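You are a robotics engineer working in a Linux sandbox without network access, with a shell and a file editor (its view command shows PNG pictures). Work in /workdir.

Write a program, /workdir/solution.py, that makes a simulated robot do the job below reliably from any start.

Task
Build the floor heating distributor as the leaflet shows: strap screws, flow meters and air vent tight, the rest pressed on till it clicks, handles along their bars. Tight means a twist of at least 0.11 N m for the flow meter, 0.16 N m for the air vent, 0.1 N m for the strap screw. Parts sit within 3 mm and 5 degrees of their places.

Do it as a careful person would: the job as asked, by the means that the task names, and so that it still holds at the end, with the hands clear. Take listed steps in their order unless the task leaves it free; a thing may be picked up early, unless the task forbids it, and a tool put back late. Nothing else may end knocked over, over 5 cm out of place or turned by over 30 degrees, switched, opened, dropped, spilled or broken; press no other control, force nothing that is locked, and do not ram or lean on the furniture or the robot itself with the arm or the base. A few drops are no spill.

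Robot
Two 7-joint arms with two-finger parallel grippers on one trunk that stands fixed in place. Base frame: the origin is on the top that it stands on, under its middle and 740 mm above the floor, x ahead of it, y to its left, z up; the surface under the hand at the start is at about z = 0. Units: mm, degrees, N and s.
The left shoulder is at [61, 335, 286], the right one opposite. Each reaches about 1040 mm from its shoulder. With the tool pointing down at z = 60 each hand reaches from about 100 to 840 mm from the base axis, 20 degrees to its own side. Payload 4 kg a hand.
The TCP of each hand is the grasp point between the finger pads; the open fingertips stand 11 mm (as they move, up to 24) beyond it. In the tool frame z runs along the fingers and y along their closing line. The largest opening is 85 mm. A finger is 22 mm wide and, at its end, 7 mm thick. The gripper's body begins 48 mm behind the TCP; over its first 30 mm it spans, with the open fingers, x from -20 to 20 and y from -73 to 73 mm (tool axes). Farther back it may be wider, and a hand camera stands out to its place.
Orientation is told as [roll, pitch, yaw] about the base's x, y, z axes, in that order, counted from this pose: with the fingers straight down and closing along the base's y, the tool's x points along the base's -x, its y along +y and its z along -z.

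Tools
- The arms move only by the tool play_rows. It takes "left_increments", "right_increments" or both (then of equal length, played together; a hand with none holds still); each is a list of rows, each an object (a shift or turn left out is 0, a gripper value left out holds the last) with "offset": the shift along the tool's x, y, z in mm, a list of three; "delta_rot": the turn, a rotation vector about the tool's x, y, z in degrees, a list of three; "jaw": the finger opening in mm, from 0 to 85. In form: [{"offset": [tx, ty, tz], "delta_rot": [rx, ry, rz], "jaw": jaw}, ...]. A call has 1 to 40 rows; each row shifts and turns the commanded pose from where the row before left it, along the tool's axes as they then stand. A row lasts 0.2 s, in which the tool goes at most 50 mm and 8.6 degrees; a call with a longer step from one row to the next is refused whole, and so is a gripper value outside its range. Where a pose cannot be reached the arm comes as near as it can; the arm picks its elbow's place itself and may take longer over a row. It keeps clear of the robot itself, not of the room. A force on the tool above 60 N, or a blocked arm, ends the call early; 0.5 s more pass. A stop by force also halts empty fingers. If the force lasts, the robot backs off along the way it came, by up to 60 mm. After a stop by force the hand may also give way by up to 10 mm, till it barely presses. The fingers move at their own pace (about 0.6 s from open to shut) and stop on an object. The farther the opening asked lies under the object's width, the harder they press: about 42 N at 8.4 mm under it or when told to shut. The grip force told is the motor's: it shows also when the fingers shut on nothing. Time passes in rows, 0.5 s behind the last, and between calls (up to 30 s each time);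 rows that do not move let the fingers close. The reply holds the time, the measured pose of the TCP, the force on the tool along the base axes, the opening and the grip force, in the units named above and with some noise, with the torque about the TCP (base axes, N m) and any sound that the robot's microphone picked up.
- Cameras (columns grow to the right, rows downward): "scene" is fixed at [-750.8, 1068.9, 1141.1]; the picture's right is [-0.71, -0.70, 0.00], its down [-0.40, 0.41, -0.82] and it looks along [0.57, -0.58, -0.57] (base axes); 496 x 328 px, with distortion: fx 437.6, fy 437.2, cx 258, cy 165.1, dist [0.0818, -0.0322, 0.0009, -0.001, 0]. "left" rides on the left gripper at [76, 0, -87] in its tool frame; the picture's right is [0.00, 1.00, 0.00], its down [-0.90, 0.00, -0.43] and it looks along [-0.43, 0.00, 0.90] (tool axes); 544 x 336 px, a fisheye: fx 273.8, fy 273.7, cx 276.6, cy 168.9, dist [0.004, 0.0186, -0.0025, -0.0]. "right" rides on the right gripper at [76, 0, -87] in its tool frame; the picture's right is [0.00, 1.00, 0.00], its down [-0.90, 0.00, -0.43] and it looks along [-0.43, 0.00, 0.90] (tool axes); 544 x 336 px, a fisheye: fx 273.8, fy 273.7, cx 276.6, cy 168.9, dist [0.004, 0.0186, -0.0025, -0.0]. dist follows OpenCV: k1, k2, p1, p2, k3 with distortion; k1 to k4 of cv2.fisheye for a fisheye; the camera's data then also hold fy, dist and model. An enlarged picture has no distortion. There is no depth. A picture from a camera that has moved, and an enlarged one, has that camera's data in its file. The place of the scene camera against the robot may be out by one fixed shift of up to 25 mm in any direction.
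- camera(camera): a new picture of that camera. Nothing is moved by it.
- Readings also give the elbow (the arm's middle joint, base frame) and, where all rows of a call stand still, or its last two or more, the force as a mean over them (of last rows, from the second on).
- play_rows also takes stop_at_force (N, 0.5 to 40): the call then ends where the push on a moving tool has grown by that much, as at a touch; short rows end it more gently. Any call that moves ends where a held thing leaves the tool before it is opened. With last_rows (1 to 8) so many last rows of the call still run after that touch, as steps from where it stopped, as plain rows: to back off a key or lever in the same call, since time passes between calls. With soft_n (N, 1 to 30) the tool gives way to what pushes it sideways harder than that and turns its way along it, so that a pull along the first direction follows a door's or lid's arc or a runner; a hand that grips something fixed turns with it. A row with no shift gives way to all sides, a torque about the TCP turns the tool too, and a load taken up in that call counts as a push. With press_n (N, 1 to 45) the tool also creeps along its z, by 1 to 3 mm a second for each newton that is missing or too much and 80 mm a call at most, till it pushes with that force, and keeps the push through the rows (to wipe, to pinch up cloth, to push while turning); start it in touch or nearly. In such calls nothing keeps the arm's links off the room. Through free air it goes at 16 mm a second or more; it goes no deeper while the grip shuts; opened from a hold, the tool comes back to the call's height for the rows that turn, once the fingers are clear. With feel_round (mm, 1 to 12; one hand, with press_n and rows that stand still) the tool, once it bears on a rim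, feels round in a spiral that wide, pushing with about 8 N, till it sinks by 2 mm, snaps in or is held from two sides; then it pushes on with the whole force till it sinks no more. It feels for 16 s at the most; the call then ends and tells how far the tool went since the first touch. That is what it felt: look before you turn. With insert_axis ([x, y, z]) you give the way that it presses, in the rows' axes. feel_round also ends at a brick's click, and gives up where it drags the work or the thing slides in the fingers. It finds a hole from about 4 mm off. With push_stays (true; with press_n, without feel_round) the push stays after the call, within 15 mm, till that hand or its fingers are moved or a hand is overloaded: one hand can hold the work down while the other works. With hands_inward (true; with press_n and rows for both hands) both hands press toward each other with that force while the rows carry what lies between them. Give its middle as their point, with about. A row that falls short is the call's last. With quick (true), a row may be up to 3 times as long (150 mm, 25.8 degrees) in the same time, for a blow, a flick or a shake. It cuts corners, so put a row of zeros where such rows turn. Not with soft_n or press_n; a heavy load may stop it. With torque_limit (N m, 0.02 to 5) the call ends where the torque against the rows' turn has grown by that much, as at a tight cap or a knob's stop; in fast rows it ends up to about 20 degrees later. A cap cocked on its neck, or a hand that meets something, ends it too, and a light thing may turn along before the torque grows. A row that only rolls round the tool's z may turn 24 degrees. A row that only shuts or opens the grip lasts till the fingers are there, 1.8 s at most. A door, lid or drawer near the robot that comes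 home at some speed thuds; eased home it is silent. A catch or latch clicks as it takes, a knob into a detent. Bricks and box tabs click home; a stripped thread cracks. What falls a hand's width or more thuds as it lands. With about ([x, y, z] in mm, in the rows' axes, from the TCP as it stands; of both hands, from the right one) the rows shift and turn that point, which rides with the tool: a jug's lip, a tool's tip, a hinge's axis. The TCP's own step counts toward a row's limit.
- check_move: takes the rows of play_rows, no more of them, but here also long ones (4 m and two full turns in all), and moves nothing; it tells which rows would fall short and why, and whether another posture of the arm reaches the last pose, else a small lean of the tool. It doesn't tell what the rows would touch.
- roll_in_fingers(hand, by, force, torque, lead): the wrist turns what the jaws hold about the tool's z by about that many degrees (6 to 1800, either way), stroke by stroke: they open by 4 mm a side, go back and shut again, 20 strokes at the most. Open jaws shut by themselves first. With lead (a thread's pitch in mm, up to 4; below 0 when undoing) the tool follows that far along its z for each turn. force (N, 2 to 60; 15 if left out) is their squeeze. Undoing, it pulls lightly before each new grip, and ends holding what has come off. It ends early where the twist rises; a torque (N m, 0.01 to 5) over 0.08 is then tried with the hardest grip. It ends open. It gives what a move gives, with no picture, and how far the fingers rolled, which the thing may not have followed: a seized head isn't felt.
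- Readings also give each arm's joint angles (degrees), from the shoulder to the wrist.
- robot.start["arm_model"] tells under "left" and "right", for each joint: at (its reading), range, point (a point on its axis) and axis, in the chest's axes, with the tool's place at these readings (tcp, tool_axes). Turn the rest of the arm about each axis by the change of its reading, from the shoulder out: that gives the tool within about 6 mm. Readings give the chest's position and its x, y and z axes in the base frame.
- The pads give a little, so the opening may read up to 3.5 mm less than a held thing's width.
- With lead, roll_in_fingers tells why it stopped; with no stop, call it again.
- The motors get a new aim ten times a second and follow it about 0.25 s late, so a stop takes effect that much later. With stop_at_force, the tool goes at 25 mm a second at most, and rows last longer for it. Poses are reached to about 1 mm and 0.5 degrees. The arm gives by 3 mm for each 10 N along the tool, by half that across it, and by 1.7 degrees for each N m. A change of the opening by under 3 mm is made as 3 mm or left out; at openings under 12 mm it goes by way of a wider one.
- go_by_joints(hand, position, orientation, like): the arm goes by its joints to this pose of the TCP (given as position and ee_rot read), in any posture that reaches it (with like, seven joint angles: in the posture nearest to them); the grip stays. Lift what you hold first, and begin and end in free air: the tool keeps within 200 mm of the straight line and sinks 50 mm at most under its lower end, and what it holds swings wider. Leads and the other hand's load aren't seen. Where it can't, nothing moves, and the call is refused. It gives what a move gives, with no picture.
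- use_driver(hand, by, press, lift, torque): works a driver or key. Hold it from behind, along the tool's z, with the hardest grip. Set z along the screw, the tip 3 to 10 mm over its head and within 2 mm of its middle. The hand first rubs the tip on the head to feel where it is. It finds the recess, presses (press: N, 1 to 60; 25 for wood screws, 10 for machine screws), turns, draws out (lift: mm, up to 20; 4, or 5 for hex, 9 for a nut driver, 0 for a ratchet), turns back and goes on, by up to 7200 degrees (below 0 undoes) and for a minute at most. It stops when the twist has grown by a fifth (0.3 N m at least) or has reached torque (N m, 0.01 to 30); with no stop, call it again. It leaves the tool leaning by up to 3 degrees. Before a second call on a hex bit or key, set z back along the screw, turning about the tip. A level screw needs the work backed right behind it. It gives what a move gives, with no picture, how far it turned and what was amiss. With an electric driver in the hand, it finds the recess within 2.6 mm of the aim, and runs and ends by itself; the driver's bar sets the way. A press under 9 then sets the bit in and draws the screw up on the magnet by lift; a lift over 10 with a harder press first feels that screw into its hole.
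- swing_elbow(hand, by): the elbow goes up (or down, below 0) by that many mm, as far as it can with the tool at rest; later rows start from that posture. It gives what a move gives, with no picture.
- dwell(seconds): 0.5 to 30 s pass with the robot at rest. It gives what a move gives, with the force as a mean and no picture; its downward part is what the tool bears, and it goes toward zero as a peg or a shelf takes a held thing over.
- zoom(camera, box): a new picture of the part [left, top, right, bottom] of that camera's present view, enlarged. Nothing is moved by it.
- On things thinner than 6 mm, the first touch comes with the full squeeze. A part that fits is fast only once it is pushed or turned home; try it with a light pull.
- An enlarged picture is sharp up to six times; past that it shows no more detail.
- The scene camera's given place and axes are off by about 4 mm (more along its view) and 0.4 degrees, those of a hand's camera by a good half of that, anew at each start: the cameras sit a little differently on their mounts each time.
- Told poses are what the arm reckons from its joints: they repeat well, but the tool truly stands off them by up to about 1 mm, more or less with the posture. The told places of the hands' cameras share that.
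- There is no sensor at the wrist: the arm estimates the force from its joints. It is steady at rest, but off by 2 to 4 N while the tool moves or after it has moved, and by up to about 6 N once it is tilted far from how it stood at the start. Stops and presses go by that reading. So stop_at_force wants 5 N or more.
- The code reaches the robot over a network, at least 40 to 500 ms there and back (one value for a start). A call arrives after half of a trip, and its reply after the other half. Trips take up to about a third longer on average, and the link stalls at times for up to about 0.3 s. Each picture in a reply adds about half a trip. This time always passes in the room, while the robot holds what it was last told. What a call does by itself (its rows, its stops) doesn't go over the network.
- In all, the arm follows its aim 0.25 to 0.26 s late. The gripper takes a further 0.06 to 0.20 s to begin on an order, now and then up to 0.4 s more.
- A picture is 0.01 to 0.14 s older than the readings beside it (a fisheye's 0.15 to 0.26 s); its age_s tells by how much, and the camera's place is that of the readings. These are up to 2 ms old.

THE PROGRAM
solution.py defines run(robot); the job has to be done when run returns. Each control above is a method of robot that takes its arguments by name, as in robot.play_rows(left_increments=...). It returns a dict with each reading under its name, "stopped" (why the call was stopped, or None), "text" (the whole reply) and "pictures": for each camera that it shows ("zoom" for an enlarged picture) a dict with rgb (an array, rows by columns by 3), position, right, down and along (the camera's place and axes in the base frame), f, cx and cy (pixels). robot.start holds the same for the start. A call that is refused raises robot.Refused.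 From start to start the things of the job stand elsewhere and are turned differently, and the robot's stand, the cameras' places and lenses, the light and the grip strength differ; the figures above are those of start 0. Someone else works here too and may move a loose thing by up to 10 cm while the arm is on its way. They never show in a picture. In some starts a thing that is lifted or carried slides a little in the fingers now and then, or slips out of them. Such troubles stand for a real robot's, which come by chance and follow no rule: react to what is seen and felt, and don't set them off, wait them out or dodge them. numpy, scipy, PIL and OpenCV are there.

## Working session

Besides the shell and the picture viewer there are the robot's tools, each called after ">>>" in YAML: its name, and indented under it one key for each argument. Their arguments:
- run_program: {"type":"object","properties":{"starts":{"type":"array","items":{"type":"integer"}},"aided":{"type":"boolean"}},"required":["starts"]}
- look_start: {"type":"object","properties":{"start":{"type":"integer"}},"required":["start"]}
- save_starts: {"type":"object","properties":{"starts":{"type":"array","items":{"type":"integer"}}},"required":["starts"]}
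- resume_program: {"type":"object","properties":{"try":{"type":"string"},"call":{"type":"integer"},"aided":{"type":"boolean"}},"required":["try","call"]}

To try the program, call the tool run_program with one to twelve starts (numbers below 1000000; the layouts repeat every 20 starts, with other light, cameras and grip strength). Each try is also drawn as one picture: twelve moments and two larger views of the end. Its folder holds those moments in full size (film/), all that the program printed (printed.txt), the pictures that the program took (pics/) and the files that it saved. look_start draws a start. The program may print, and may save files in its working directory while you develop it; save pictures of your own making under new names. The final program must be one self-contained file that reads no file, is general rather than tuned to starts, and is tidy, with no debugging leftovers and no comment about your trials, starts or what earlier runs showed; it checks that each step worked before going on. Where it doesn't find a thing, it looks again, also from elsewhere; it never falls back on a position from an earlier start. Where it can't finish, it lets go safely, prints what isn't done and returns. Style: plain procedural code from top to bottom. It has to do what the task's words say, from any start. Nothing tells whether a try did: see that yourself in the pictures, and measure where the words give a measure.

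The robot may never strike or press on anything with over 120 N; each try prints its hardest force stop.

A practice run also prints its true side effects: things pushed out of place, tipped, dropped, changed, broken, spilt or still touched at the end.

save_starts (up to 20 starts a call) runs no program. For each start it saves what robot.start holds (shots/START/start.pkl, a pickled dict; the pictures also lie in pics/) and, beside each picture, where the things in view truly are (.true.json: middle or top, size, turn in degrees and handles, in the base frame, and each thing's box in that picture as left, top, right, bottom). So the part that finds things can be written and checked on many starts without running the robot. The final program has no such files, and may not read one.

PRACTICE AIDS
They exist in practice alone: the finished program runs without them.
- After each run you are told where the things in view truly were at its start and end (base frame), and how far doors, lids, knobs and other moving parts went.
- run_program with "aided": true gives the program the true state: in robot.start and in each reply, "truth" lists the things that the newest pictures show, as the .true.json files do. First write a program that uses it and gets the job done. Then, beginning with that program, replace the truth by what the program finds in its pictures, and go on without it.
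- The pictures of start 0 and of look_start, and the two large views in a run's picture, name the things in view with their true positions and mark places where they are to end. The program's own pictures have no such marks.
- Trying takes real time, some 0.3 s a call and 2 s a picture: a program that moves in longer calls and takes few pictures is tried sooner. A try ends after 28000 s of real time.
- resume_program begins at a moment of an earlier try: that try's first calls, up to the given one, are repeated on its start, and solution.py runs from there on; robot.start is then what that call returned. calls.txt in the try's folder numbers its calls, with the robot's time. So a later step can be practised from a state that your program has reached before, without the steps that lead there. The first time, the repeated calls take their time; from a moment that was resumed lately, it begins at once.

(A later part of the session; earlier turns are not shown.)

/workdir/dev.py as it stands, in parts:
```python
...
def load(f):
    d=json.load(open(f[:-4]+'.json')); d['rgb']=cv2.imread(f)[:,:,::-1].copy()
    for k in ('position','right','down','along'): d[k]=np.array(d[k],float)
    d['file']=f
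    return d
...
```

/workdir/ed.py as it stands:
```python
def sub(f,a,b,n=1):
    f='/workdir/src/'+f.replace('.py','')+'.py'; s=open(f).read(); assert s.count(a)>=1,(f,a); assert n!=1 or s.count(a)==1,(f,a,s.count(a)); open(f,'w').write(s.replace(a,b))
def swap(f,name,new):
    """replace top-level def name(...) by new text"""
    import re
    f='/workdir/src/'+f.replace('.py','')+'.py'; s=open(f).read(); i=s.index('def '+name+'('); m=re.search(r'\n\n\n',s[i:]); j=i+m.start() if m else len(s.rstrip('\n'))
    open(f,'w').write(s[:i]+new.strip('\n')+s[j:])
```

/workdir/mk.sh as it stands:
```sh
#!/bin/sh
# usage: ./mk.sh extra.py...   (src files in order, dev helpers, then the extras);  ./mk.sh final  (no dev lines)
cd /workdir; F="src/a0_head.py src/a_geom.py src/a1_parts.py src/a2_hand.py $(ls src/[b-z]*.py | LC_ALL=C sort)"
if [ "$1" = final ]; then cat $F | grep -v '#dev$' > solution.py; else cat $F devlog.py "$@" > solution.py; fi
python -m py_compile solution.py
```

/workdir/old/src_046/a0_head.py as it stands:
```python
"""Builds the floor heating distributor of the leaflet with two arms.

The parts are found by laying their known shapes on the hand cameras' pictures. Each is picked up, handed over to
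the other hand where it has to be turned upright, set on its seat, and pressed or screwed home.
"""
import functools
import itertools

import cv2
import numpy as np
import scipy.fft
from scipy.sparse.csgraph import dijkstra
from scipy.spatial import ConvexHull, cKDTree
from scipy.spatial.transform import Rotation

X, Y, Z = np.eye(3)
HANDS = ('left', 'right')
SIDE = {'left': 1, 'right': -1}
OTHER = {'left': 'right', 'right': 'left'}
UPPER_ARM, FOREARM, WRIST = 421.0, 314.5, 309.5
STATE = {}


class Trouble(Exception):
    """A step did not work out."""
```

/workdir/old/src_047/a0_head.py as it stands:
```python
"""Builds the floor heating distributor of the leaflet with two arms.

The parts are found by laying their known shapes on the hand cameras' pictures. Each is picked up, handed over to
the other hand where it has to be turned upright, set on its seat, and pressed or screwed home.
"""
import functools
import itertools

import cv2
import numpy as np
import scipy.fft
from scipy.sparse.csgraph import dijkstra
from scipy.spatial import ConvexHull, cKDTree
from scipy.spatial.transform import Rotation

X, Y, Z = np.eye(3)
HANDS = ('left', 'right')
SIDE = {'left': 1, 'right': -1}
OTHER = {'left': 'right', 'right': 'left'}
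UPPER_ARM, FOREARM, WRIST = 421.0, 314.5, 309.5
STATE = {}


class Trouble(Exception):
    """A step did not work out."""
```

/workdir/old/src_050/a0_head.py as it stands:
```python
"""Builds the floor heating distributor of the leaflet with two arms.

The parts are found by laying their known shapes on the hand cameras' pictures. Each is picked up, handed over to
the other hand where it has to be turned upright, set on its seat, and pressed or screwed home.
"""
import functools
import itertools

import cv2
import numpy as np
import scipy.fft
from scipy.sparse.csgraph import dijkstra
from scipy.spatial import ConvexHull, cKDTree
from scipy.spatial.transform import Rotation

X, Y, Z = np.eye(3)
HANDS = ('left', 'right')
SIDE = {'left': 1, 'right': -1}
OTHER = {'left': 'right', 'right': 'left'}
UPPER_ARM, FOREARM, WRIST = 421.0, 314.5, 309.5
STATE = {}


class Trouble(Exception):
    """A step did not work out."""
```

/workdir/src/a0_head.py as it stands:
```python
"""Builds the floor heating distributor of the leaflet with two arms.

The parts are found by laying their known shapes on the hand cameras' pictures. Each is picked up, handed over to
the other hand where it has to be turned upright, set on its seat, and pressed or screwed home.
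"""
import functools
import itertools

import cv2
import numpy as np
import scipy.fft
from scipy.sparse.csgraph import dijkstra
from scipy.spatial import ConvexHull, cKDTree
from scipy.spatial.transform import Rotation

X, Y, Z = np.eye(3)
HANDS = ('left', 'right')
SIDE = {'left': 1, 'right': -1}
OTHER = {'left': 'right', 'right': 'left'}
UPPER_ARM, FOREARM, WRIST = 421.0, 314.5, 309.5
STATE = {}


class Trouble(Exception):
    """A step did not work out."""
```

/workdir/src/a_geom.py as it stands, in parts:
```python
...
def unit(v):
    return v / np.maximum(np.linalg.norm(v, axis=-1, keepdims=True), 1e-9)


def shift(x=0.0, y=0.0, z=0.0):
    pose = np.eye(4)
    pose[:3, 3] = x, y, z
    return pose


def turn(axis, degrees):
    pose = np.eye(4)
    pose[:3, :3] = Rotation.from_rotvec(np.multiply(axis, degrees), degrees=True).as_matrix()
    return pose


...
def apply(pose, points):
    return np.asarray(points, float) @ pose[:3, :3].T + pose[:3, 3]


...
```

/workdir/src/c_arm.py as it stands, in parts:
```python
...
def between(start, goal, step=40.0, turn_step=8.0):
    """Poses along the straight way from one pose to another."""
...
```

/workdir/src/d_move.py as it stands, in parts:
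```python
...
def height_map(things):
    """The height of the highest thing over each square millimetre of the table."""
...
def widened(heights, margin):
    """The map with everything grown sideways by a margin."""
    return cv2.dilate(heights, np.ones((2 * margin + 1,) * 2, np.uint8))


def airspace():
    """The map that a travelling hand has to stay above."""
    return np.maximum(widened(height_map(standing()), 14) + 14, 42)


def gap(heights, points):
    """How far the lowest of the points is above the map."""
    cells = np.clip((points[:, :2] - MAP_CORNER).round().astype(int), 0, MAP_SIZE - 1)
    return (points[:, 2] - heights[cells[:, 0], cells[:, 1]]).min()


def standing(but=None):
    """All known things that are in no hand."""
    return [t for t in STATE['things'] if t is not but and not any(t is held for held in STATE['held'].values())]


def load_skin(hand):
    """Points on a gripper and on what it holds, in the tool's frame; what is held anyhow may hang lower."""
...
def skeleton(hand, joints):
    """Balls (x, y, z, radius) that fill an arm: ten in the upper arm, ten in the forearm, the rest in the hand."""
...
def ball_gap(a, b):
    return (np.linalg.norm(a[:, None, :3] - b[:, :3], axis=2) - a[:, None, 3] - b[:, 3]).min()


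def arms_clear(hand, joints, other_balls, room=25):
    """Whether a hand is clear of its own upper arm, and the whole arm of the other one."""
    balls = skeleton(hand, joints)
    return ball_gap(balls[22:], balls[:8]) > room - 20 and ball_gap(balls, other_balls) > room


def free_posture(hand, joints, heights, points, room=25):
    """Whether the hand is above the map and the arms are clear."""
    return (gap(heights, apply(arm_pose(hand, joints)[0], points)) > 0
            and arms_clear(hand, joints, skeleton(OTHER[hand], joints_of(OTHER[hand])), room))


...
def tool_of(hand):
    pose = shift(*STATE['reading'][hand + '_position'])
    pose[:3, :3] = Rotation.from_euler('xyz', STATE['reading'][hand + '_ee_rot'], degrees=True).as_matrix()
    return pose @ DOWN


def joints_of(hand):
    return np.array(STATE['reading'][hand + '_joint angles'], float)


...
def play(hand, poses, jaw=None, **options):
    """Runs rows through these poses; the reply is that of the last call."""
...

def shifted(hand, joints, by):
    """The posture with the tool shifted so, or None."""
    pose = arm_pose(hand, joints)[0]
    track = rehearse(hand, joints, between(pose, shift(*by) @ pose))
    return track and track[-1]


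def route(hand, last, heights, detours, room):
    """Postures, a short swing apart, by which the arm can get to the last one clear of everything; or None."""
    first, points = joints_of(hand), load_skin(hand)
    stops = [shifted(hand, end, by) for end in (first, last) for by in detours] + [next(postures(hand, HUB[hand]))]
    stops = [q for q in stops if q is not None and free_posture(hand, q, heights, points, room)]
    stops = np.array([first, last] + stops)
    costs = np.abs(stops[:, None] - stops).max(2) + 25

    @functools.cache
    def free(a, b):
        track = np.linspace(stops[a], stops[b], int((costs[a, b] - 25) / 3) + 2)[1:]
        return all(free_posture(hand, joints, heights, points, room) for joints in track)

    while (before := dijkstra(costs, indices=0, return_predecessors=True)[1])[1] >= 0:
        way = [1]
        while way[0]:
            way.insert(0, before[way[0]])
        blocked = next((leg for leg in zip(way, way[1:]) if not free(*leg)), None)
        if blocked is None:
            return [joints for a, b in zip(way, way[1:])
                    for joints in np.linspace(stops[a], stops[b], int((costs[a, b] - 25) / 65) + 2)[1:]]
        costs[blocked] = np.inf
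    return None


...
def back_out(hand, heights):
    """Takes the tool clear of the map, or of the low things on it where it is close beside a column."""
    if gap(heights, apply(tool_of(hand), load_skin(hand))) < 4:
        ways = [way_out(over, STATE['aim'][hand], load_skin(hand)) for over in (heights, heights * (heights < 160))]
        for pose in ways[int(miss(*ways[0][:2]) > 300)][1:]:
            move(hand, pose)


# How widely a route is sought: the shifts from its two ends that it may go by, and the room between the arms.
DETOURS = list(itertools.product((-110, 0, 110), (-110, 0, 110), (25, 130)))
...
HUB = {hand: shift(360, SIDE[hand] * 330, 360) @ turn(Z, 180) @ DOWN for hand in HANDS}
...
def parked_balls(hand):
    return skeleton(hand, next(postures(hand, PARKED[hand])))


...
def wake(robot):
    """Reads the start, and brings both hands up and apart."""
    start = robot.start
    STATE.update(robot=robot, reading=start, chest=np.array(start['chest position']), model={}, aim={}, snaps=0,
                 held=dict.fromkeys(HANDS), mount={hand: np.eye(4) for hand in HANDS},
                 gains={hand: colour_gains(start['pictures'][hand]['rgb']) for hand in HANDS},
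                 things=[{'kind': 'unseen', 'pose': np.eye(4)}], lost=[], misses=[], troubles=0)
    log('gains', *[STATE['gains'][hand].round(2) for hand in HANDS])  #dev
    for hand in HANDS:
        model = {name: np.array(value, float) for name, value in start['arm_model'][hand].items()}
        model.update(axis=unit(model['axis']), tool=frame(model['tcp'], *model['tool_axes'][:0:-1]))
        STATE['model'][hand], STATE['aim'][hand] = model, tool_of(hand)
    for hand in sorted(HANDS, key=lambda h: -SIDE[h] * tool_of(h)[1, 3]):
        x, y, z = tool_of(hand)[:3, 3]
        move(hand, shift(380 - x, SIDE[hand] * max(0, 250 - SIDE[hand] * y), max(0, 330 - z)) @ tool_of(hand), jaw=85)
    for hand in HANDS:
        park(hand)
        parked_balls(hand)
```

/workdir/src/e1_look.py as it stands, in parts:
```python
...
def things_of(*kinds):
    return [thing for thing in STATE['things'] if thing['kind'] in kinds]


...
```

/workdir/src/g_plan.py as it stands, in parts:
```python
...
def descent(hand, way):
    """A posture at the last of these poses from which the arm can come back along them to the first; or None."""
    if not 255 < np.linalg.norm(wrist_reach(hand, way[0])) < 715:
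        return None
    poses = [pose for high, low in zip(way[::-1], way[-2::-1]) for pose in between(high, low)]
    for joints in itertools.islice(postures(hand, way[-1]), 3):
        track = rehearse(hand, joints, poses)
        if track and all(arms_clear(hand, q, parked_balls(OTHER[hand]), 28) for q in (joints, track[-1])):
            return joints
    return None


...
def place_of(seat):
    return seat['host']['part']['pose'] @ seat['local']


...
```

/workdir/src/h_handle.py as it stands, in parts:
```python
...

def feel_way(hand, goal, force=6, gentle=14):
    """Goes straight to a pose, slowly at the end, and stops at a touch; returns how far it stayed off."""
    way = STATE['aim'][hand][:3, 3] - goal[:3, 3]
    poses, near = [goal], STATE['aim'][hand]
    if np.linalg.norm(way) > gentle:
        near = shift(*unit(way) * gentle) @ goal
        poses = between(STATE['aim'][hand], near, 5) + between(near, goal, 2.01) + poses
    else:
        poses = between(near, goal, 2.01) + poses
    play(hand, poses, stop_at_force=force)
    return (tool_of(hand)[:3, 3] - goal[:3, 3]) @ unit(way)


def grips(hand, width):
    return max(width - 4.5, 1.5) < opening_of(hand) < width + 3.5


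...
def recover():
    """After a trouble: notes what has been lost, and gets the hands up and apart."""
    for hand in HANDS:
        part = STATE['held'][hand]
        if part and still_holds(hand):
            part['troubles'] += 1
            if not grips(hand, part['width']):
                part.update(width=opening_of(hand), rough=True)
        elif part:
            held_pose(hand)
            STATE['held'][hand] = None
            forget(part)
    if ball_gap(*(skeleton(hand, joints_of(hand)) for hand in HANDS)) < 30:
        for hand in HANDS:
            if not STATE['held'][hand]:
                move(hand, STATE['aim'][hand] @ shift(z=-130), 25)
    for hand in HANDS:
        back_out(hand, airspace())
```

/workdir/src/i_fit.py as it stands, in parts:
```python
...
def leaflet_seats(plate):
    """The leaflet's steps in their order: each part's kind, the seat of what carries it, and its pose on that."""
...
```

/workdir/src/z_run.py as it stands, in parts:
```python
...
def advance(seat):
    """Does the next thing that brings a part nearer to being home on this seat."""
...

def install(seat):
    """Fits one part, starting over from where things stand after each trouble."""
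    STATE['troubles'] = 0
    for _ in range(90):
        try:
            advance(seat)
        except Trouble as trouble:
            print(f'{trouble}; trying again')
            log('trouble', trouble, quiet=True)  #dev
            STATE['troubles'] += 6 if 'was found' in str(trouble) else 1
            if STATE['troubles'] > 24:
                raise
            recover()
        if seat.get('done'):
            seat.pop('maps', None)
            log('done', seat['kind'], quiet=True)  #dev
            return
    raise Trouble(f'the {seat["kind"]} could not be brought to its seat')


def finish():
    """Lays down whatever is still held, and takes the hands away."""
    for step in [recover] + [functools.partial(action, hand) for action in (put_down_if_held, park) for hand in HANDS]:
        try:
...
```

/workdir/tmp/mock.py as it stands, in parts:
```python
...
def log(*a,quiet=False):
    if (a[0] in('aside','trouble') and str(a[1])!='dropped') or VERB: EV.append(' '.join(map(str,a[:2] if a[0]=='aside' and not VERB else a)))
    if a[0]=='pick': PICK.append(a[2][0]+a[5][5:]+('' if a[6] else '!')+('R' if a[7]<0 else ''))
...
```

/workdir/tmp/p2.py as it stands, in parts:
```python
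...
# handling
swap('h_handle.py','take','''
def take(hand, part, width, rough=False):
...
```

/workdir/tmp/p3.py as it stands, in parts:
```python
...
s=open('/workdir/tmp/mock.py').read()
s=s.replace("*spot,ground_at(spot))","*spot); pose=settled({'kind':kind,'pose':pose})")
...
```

```bash
cd /workdir && cat > tmp/e.py <<'E'
from ed import *
sub('g_plan', """all(arms_clear(hand, q, parked_balls(OTHER[hand]), 28) for q in (joints, track[-1])):""",
 """all(arms_clear(hand, q, parked_balls(OTHER[hand]), 32) for q in [joints] + track):""")
sub('d_move', """    stops = [q for q in stops if q is not None and free_posture(hand, q, heights, points, room)]
""", """    stops = [q for q in stops if q is not None and free_posture(hand, q, heights, points, room)
             and np.abs(skeleton(hand, q) - skeleton(hand, first)).max() > 20]
""")
sub('d_move', """# How widely a route is sought""", '''def edge_away(hand):
    """Shifts a hand toward the middle of its side, away from the rest of the robot, as far as there is room."""
    heights, tool = widened(height_map(standing()), 3), tool_of(hand)
    way = unit((HUB[hand] - tool)[:3, 3] * [1, 1, 0])
    for reach in (10, 20, 30, 40):
        goal = shift(*reach * way) @ tool
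        if gap(heights, apply(goal, load_skin(hand))) < 0 or feel_way(hand, goal, 5) > 3:
            break


# How widely a route is sought''')
sub('h_handle', """    if ball_gap(*(skeleton(hand, joints_of(hand)) for hand in HANDS)) < 30:""",
 """    if ball_gap(*(skeleton(hand, joints_of(hand))[20:] for hand in HANDS)) < 30:""")
sub('h_handle', """    for hand in HANDS:
        back_out(hand, airspace())""", """    for hand in HANDS:
        try:
            back_out(hand, airspace())
        except Trouble:
            edge_away(hand)
            back_out(hand, airspace())""")
swap('z_run', 'install', '''
def install(seat):
    """Fits one part, starting over from where things stand after each trouble."""
    STATE['troubles'], troubled = 0, False
    for _ in range(90):
        try:
            if troubled:
                recover()
            troubled = False
            advance(seat)
        except Trouble as trouble:
            log('trouble', trouble, quiet=True)  #dev
            STATE['troubles'] += 6 if 'was found' in str(trouble) else 1
            if STATE['troubles'] > 24:
                raise
            print(f'{trouble}; trying again')
            troubled = True
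        if seat.get('done'):
            seat.pop('maps', None)
            log('done', seat['kind'], quiet=True)  #dev
            return
    raise Trouble(f'the {seat["kind"]} could not be brought to its seat')
''')
E
PYTHONPATH=/workdir:$PYTHONPATH python tmp/e.py && python - <<'E'
# move feel_way next to the other plain moves
import re
h=open('/workdir/src/h_handle.py').read(); i=h.index('def feel_way('); j=h.index('def grips(')
h=h[:i]+h[j:]; open('/workdir/src/h_handle.py','w').write(h)
d=open('/workdir/src/d_move.py').read()
new='''def feel_way(hand, goal, force=6, gentle=14):
    """Goes straight to a pose, slowly at the end, and stops at a touch; returns how far it stayed off."""
    near, poses = STATE['aim'][hand], []
    way = near[:3, 3] - goal[:3, 3]
    if np.linalg.norm(way) > gentle:
        near = shift(*unit(way) * gentle) @ goal
        poses = between(STATE['aim'][hand], near, 5)
    play(hand, poses + between(near, goal, 2.01) + [goal], stop_at_force=force)
    return (tool_of(hand)[:3, 3] - goal[:3, 3]) @ unit(way)


'''
d=d.replace('def shifted(',new+'def shifted('); open('/workdir/src/d_move.py','w').write(d)
E
./mk.sh final; python tmp/lint.py; ./mk.sh; (python tmp/mock.py 0 1 2 3 4 5 6 7 8 9 > tmp/m1.txt 2>&1 & python tmp/mock.py 10 11 12 13 14 15 16 17 18 19 > tmp/m2.txt 2>&1 & wait); cat tmp/m1.txt tmp/m2.txt | cut -c1-230
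```

```text
unused top {'run'}
0 t 1783 calls 746 cpu 47 | r0 r0 r0 l0 l0 r15! l0 r0 l0 l15 l0 l0 l0 r0 r0 r0 r0 l0 r15! l0 l0 | the distributor is built 
     aside screw
1 t 1889 calls 801 cpu 49 | l42 l0 l0 l0 l0!R r0 l0 l0! r0 l30 l0 l0 l0 l0 r0 r0 r30 l0 l0 l0 l0! r0 l0 | the distributor is built 
     aside screw; aside flow meter; aside blue handle
2 t 1892 calls 804 cpu 55 | r0 l0 r0 l0 l0 l0 l15! r0!R l0 l0 l0 r0 l0 l0 l0 r0 r0 l15! l0 l0 r30! r0 r0 | the distributor is built 
     aside flow meter; aside flow meter; aside blue handle
3 t 1745 calls 729 cpu 45 | l0 r0 r0 l0 l0 l0 l0 l0 l0 l0 l15! l0 l0! r0 l0 l0 l0 l42 l0 l0 l15! | the distributor is built 
     aside actuator
4 t 1877 calls 806 cpu 53 | l25 r0 l0 r0 l0 l25!R l0 r30! l0 l0 l0 r0 l0 l30! l0 l0 l0 r0 l0 l0 l0 l0! r0 l0 | the distributor is built 
     aside screw; aside flow meter; aside lock ring; aside blue handle
5 t 1789 calls 753 cpu 47 | l0 r0 r0 l0 l0 l0 r0 l0 l0 r0 r0 l0 l0 r52 r0 r0! l0 r42 r0 r15! r0 | the distributor is built 
     aside thermometer
6 t 1807 calls 767 cpu 50 | r0 l15 l0! l0 l0 l0 r15! l0! l0 r0 l0 l30! l0 l0 l0 r30 l0 r0 r0 l0 l0 r0 l0 | the distributor is built 
     aside flow meter; aside flow meter; aside lock ring
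7 t 1763 calls 745 cpu 52 | l0 r0 r0 l0 l0 r0 l0 r0 l0 l0 l0 l0 l0 r0 r0 r30! r0 r15 l0! r0 r0 r0 | the distributor is built 
     aside thermometer; aside cap
8 t 1837 calls 764 cpu 82 | r0 r0 r0 r0 r0 l0 r0! r0 l0 l0 l0 r15! l0 r30 r0 r0 r0! l0 r0 l0 r0 l15! | the distributor is built 
     aside flow meter; aside thermometer
9 t 1805 calls 750 cpu 37 | l0 r0 r0 r0 r0!R l0 l0 l0 l0 l0 l0 r0 l15! r0 r15 r42 r0 l0 l0 r0 r0 | the distributor is built 
     aside screw
10 t 1780 calls 745 cpu 52 | r0! r0 l0 r0 r0 l0 l0 l0 l15 l0 r0 r0 l0 l0 l15 r0 r0 r0 l0 l0! l15! | the distributor is built 
     aside strap
11 t 1781 calls 752 cpu 44 | l0 r0 r0 r0 r0 r15! r0 r0 l0 l0 l0 l15! l0 r0 r0 r0 r0 l0 r0 r30! r0 r15! | the distributor is built 
     aside screw; aside blue handle
12 t 1848 calls 780 cpu 50 | l0 r0 r0 r0 r0 l0! l0 l0 l0 r15 l0 l0 l0 r30 r30! l0 r15 r0 l0 r0 r30! r0 r0 | the distributor is built 
     aside screw; aside actuator; aside blue handle
13 t 1774 calls 739 cpu 47 | l0 r0 r0 r0 l0 l0 l0 l0 l15 l0 l0 l30! l0 l0 l0 r0 r0 r0 l0 r15! r15! | the distributor is built 
     aside lock ring
14 t 1805 calls 759 cpu 50 | l0 r0 r0 r0 l42! r0 l0 l0 r0 l0 l0 r0 l0 l15 r0 r15 r0! l0 l42 l0 r15! l0 | the distributor is built 
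     aside screw; aside thermometer
15 t 1757 calls 730 cpu 45 | r0 l0 r0! l0 l0 l0 l0 l0 l0 r0 l0 l0 r0 l0 r0 r0 l52 l0 l0! r0 l0 | the distributor is built 
     aside blue handle
16 t 1852 calls 796 cpu 56 | l0 r0 l0 l0 l0 l0! l0 r15! r0! l15 l30! l0 l0 l0 l0 l0 l0 r0 r30 l0 r0 l15! r0 r15! | the distributor is built 
     aside screw; aside flow meter; aside flow meter; aside flow meter
17 t 1776 calls 742 cpu 42 | l0 r0 l0 l0 l0 l0! r0 r0 l15 l0 l0 l15! l0 l0 r0 r0 r0 l0 l0 l0 l0 | the distributor is built 
     aside screw
18 t 1796 calls 754 cpu 47 | r0 l0 l0 r0 r0 l42! l0 r0 r0 l0 l0 r0 l0 r0 r15 r0 r0 r0 r0 r0 l30! l0 | the distributor is built 
     aside screw; aside red handle
19 t 1740 calls 730 cpu 49 | r0 l0 l45!R l0 l0 l0! l0 r0 l0 l0 l0 r0 l0 l15! l0 r0 r42 r0 r15 l0 l15! l0 | the distributor is built 
     aside strap; aside screw
```

```bash
cd /workdir && grep " cal \| gains" runs/051_start1021/log.txt; cat > tmp/mkresume.py <<'E'
"""usage: mkresume.py run case_prefix held_hand|none  -> t_resume.py"""
exec(open('/workdir/dv2.py').read())
import ast
run_,pref,hand=sys.argv[1:4]
c=pickle.load(open(glob.glob(f'runs/{run_}/{pref}*.pkl')[0],'rb'))
L=open(f'runs/{run_}/log.txt').read().splitlines()
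lists=lambda l:[ast.literal_eval(x) for x in re.findall(r'\[[^]]*\]',l)]
gains=lists([l for l in L if ' gains ' in l][0]); cal={l.split()[3]:lists(l)[:2] for l in L if ' cal ' in l}
lit=lambda t:{k:(v.round(4).tolist() if isinstance(v,np.ndarray) else v) for k,v in t.items()}
open('t_resume.py','w').write(f'''
def run(robot):
    global move, park
    keep = move, park; move = park = lambda *a, **k: None
    colour_gains_ = colour_gains
    class R: pass
    st = robot.start; st['pictures'] = {{h: {{'rgb': np.full((336, 544, 3), 100, np.uint8)}} for h in HANDS}}
    if 'arm_model' not in st: st['arm_model'] = {pickle.load(open('shots/1/start.pkl','rb'))['arm_model']!r}
    wake(robot); move, park = keep
    STATE['gains'] = dict(zip(HANDS, map(np.array, {gains!r})))
    for h, (p, r) in {cal!r}.items(): STATE['mount'][h] = shift(*p) @ turn(r, 1)
    arr = lambda t: {{k: np.array(v) if isinstance(v, list) else v for k, v in t.items()}}
    STATE['things'] = [dict(arr(t), score=0.7) for t in {[lit(t) for t in c['others']]!r}]
    seats = leaflet_seats(things_of('plate')[0])
    for seat in seats:
        if 'part' in seat['host']:
            for t in things_of(seat['kind']):
                if np.linalg.norm((t['pose'] - place_of(seat))[:3, 3]) < 6: t['seat'] = seat; seat.update(part=t, done=True, slack=False)
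    part = dict(arr({lit(c['part'])!r}), rough=False, troubles=0, up=Z, score=0.7, tried=[]); STATE['things'].append(part)
    if {hand!r} in HANDS: STATE['held'][{hand!r}] = part
    try:
        for seat in seats:
            if not seat.get('done'): install(seat)
    except Trouble as trouble:
        print(f'stopping, since {{trouble}}')
    finish(); print([s['kind'] for s in seats if not s.get('done')]); log('end')
''')
E
python tmp/mkresume.py 051_start1021 c1112 left && ./mk.sh t_resume.py && echo ok
```

```text
0 #0 gains [1.07, 1.03, 1.0] [1.0, 1.01, 1.02]
108 #51 cal right 8 [0.32, -1.67, -0.98] [0.03, 0.07, 0.22] 0.6 [319.8, 160.3, 0.0]
234 #130 cal left 8 [-1.56, 1.3, 4.06] [-0.16, -0.12, 0.3] 0.61 [319.7, 160.0, 0.0]
ok
```

>>> resume_program:
  try: "051_start1021"
  call: 1113
  aided: false

```text
start 1021: the program ran to its end; ended at 3935 s after 803 calls; force stops 0; side effects: none; picture: runs/052_start1021/film.png
truly, at the start (base frame, mm): flow bar middle [346.0, 395.0, 42.0], turned 0.0 degrees; return bar middle [312.0, -6.0, 31.0], turned 177.0 degrees; bracket strap middle [490.0, 235.0, 8.0], turned 2.0 degrees; bracket strap middle [475.0, 73.0, 8.0], turned -6.0 degrees; flow meter middle [439.0, 335.0, 10.0], turned 86.0 degrees; flow meter middle [353.0, 564.0, 10.0], turned 34.0 degrees; flow meter middle [126.0, 409.0, 10.0], turned -160.0 degrees; lock ring middle [242.0, 621.0, 8.0], turned -128.0 degrees; lock ring middle [321.0, 630.0, 8.0], turned -119.0 degrees; lock ring middle [170.0, 590.0, 8.0], turned -56.0 degrees; valve actuator middle [366.0, -181.0, 20.0], turned 63.0 degrees; valve actuator middle [158.0, 144.0, 20.0], turned -71.0 degrees; valve actuator middle [233.0, -374.0, 20.0], turned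 38.0 degrees; red valve handle middle [648.0, 473.0, 11.0], turned -76.0 degrees; blue valve handle middle [270.0, -268.0, 11.0], turned -69.0 degrees; strap screw middle [349.0, 343.0, 4.0], turned -48.0 degrees
truly, at the end (base frame, mm): flow bar middle [378.0, 168.0, 67.0], turned -90.0 degrees; return bar middle [268.0, 169.0, 56.0], turned -90.0 degrees; bracket strap middle [316.0, 253.0, 81.0], turned 90.0 degrees; bracket strap middle [316.0, 66.0, 81.0], turned 90.0 degrees; flow meter middle [322.0, 227.0, 22.0], turned 82.0 degrees; flow meter middle [336.0, 126.0, 22.0], turned 53.0 degrees; flow meter middle [354.0, 177.0, 22.0], turned 78.0 degrees; lock ring middle [359.0, 109.0, 87.0], turned 93.0 degrees; lock ring middle [359.0, 209.0, 87.0], turned 112.0 degrees; lock ring middle [359.0, 159.0, 87.0], turned 149.0 degrees; valve actuator middle [268.0, 160.0, 102.0], turned 30.0 degrees; valve actuator middle [268.0, 210.0, 102.0], turned -121.0 degrees; valve actuator middle [268.0, 110.0, 102.0], turned -104.0 degrees; red valve handle middle [648.0, 473.0, 11.0], turned -76.0 degrees; blue valve handle middle [270.0, -268.0, 11.0], turned -69.0 degrees; strap screw middle [251.0, 88.0, 16.0], turned -114.0 degrees
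the left hand fell short; trying again
the air vent did not go onto its seat; trying again
the air vent did not go onto its seat; trying again
the air vent did not go onto its seat; trying again
the air vent did not go onto its seat; trying again
the air vent did not go onto its seat; trying again
the air vent did not go onto its seat; trying again
the air vent did not go onto its seat; trying again
the air vent did not go onto its seat; trying again
the air vent did not go onto its seat; trying again
the air vent did not go onto its seat; trying again
the air vent did not go onto its seat; trying again
the air vent did not go onto its seat; trying again
the air vent did not go onto its seat; trying again
the air vent did not go onto its seat; trying again
the air vent has slid in the fingers; trying again
the air vent did not go onto its seat; trying again
the air vent did not go onto its seat; trying again
the air vent did not go onto its seat; trying again
the air vent did not go onto its seat; trying again
the air vent did not go onto its seat; trying again
the air vent did not go onto its seat; trying again
the air vent did not go onto its seat; trying again
the air vent did not go onto its seat; trying again
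the air vent did not go onto its seat; trying again
stopping, since the air vent did not go onto its seat
['air vent', 'cap', 'blue handle', 'red handle']
```

View /workdir/runs/052_start1021/film.png

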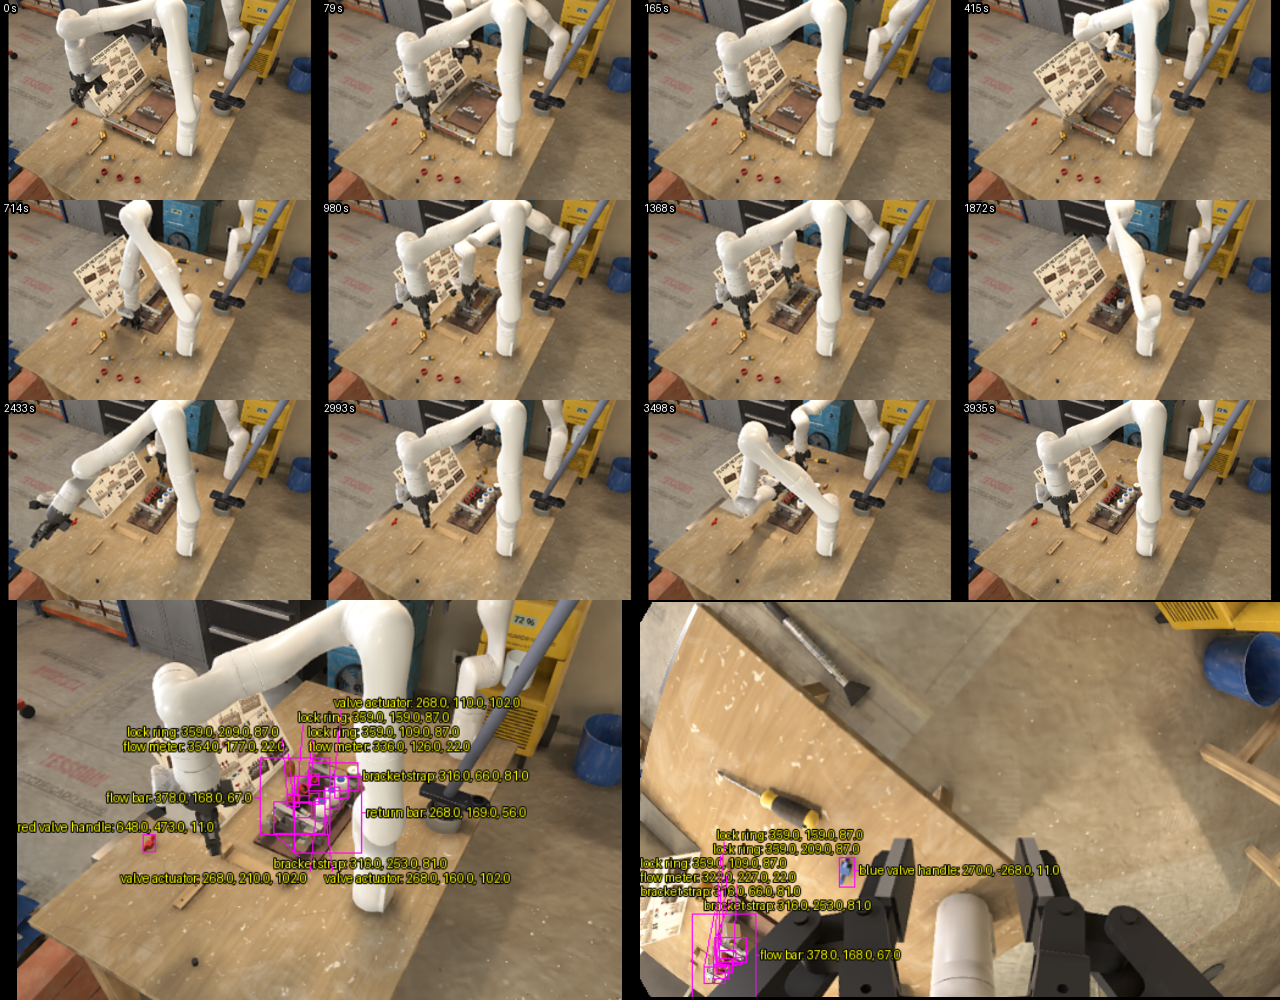

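```bash
cd /workdir; ls runs/052_start1021 | head -20; ls runs/052_start1021/film; head -50 runs/052_start1021/log.txt | cut -c1-220; head -3 runs/052_start1021/calls.txt; wc -l runs/052_start1021/calls.txt
```

```text
c0019_h_thermometer.pkl
c0020_t_return_bar.pkl
c0043_m_air_vent.pkl
c0047_m_air_vent.pkl
c0053_h_air_vent.pkl
c0065_s_air_vent.pkl
c0073_s_air_vent.pkl
c0081_h_air_vent.pkl
c0082_t_flow_bar.pkl
c0095_s_air_vent.pkl
c0102_h_air_vent.pkl
c0103_t_flow_bar.pkl
c0115_s_air_vent.pkl
c0122_h_air_vent.pkl
c0123_t_flow_bar.pkl
c0135_s_air_vent.pkl
c0156_m_air_vent.pkl
c0160_m_air_vent.pkl
c0166_h_air_vent.pkl
c0171_h_air_vent.pkl
00_0s.png
01_79s.png
02_165s.png
03_415s.png
04_714s.png
05_980s.png
06_1368s.png
07_1872s.png
08_2433s.png
09_2993s.png
10_3498s.png
11_3935s.png
2045 #0 gains [1.71, 1.4, 1.0] [1.71, 1.4, 1.0]
2046 #1     > play_rows {} left hand out of reach, approached as far as the arm can: row 1 (row 1: the arm would meet the other arm; short by 37.0 mm and 0.0 degrees)
2048 #2     > play_rows {} left hand out of reach, approached as far as the arm can: row 1 (row 1: the arm would meet the other arm; short by 37.0 mm and 0.0 degrees)
2048 #3     > play_rows {} left hand out of reach, approached as far as the arm can: row 1 (row 1: the arm would meet the other arm; short by 37.0 mm and 0.0 degrees)
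2049 #4     > play_rows {} left hand out of reach, approached as far as the arm can: row 1 (row 1: the arm would meet the other arm; short by 37.0 mm and 0.0 degrees)
2050 #5     > play_rows {} left hand out of reach, approached as far as the arm can: row 1 (row 1: the arm would meet the other arm; short by 37.0 mm and 0.0 degrees)
2050 #5 short left [-0.7, 0.1, -147.5] 147.47284950340207 [87.7, 42.6, -0.1, 88.7, 0.1, 48.5, -27.8] [1.2, 1.2, -2.9]
2050 #5 trouble the left hand fell short
2053 #7     > play_rows {} left hand out of reach, approached as far as the arm can: row 1 (row 1: the arm would meet the other arm; short by 37.0 mm and 0.0 degrees)
2054 #8     > play_rows {} left hand out of reach, approached as far as the arm can: row 1 (row 1: the arm would meet the other arm; short by 37.0 mm and 0.0 degrees)
2055 #9     > play_rows {} left hand out of reach, approached as far as the arm can: row 1 (row 1: the arm would meet the other arm; short by 37.0 mm and 0.0 degrees)
2056 #10     > play_rows {} left hand out of reach, approached as far as the arm can: row 1 (row 1: the arm would meet the other arm; short by 37.0 mm and 0.0 degrees)
2056 #11     > play_rows {} left hand out of reach, approached as far as the arm can: row 1 (row 1: the arm would meet the other arm; short by 37.0 mm and 0.0 degrees)
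2056 #11 short left [0.1, 0.0, -147.6] 147.59623876394673 [87.7, 42.6, -0.1, 88.7, 0.1, 48.5, -27.8] [1.2, 1.1, -2.8]
2069 #19   hold thermometer moved 0.6 edges 0.71 w 39.9 [-0.1, 0.1, 0.8][-0.0, -0.4, -0.0] 
2069 #20   host return bar [-0.2, 0.1] 0.53
2073 #22     > play_rows {'stop_at_force': 5} stopped in row 9 (left hand): touch
2073 #22   down thermometer [0.4, 0.1, 3.0]
2081 #23     > play_rows {'press_n': 7, 'feel_round': 4} the left tool went since the first touch: [-1.4, 0.6, -0.4] | stopped in row 4 (left hand): it sank and bears again, or is held from two sides
2082 #24   felt thermometer [-1.0, 0.6, 2.5]
2088 #27   pushed thermometer [0.3, -1.0, -2.2]
2095 #33     > play_rows {'stop_at_force': 5} stopped in row 6 (left hand): touch
2099 #34     > play_rows {'press_n': 36} heard: snap
2102 #37   top thermometer -1.6 force 36 snapped True
2102 #37 done thermometer
2114 #43   measure air vent [449.9, 474.3, 16.0] 0.73 0.63 
2114 #43 pick air vent left [450.0, 474.0, 16.0] cost 0.2 tilt 0 True 1
2121 #47   flat 0.67 propped 0.69 [0.2, -0.2, 0.5] 0.4
2121 #47   measure air vent [449.7, 474.6, 16.0] 0.84 0.67 
2129 #50   grip left 31.5 of 32
2131 #53   hold air vent moved 0.5 edges 0.84 w 31.5 [-0.2, 0.3, 0.2][-0.0, 0.7, 0.0] 
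2131 #53 handover air vent [389.0, -164.0, 122.0]
2157 #65   both air vent [0.5, -0.3, 0.3][0.0, 0.8, -0.0] 0.7 0.7 2 
2164 #68   grip right 32.1 of 32
2168 #73   both air vent [-0.6, 0.3, 0.3][0.0, -0.7, -0.0] 0.78 0.78 2 
2188 #81   hold air vent moved 1.5 edges 0.72 w 32.1 [-1.5, -0.4, 0.3][-0.0, 0.4, 0.0] 
2188 #82   host flow bar [-0.7, -0.6] 0.16
2192 #85     > play_rows {'stop_at_force': 5} stopped in row 3 (right hand): touch
2192 #85   down air vent [0.4, -0.4, 12.2]
2210 #86     > play_rows {'press_n': 7, 'feel_round': 4} the right tool went since the first touch: [2.6, -3.9, -0.1]
2211 #87   felt air vent [1.4, -4.6, 12.0]
2224 #95   both air vent [-0.8, 0.3, 0.1][0.0, -5.1, -0.0] 0.6 0.6 2 
2235 #98 trouble the air vent did not go onto its seat
2239 #102   hold air vent moved 1.0 edges 0.74 w 32.1 [0.3, -0.7, 0.6][-0.0, 0.2, 0.0] 
2239 #103   host flow bar [-0.9, -0.2] 0.15
2242 #105     > play_rows {'stop_at_force': 5} stopped in row 4 (right hand): touch
2242 #105   down air vent [0.1, -0.5, 11.5]
2260 #106     > play_rows {'press_n': 7, 'feel_round': 4} the right tool went since the first touch: [-7.5, 0.1, -3.2]
2261 #107   felt air vent [-6.9, -0.4, 8.5]
2274 #115   both air vent [-0.7, 0.5, -0.0][-0.0, -4.4, 0.0] 0.69 0.69 2 
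1 1.1 s play_rows
2 3.6 s play_rows
3 7.0 s go_by_joints
1916 runs/052_start1021/calls.txt
```

```bash
cd /workdir && python -c "
import cv2,numpy as np
a=[cv2.imread('runs/052_start1021/film/'+f) for f in ('06_1368s.png','07_1872s.png')]+[cv2.imread(sorted(__import__('glob').glob('runs/051_start1021/film/11*'))[0])]
h,w=a[0].shape[:2]; print(h,w)
cv2.imwrite('tmp/v.png',np.hstack([cv2.resize(i[int(h*.33):int(h*.75),int(w*.38):int(w*.66)],None,fx=420/(w*.28),fy=420/(w*.28),interpolation=cv2.INTER_CUBIC) for i in a]))"; ./mk.sh final; python tmp/lint.py; grep -n "#dev\|log(\|open(\|truth\|pickle" solution.py; awk 'length>120' solution.py; md5sum solution.py
```

```text
400 640
unused top {'run'}
337:    r, g, b = cv2.split(cv2.log(cv2.GaussianBlur(rgb.astype(np.float32), (0, 0), 1.1) + 14))
c21ecf924670c8a258556f5fa9f8d4d9  solution.py
```

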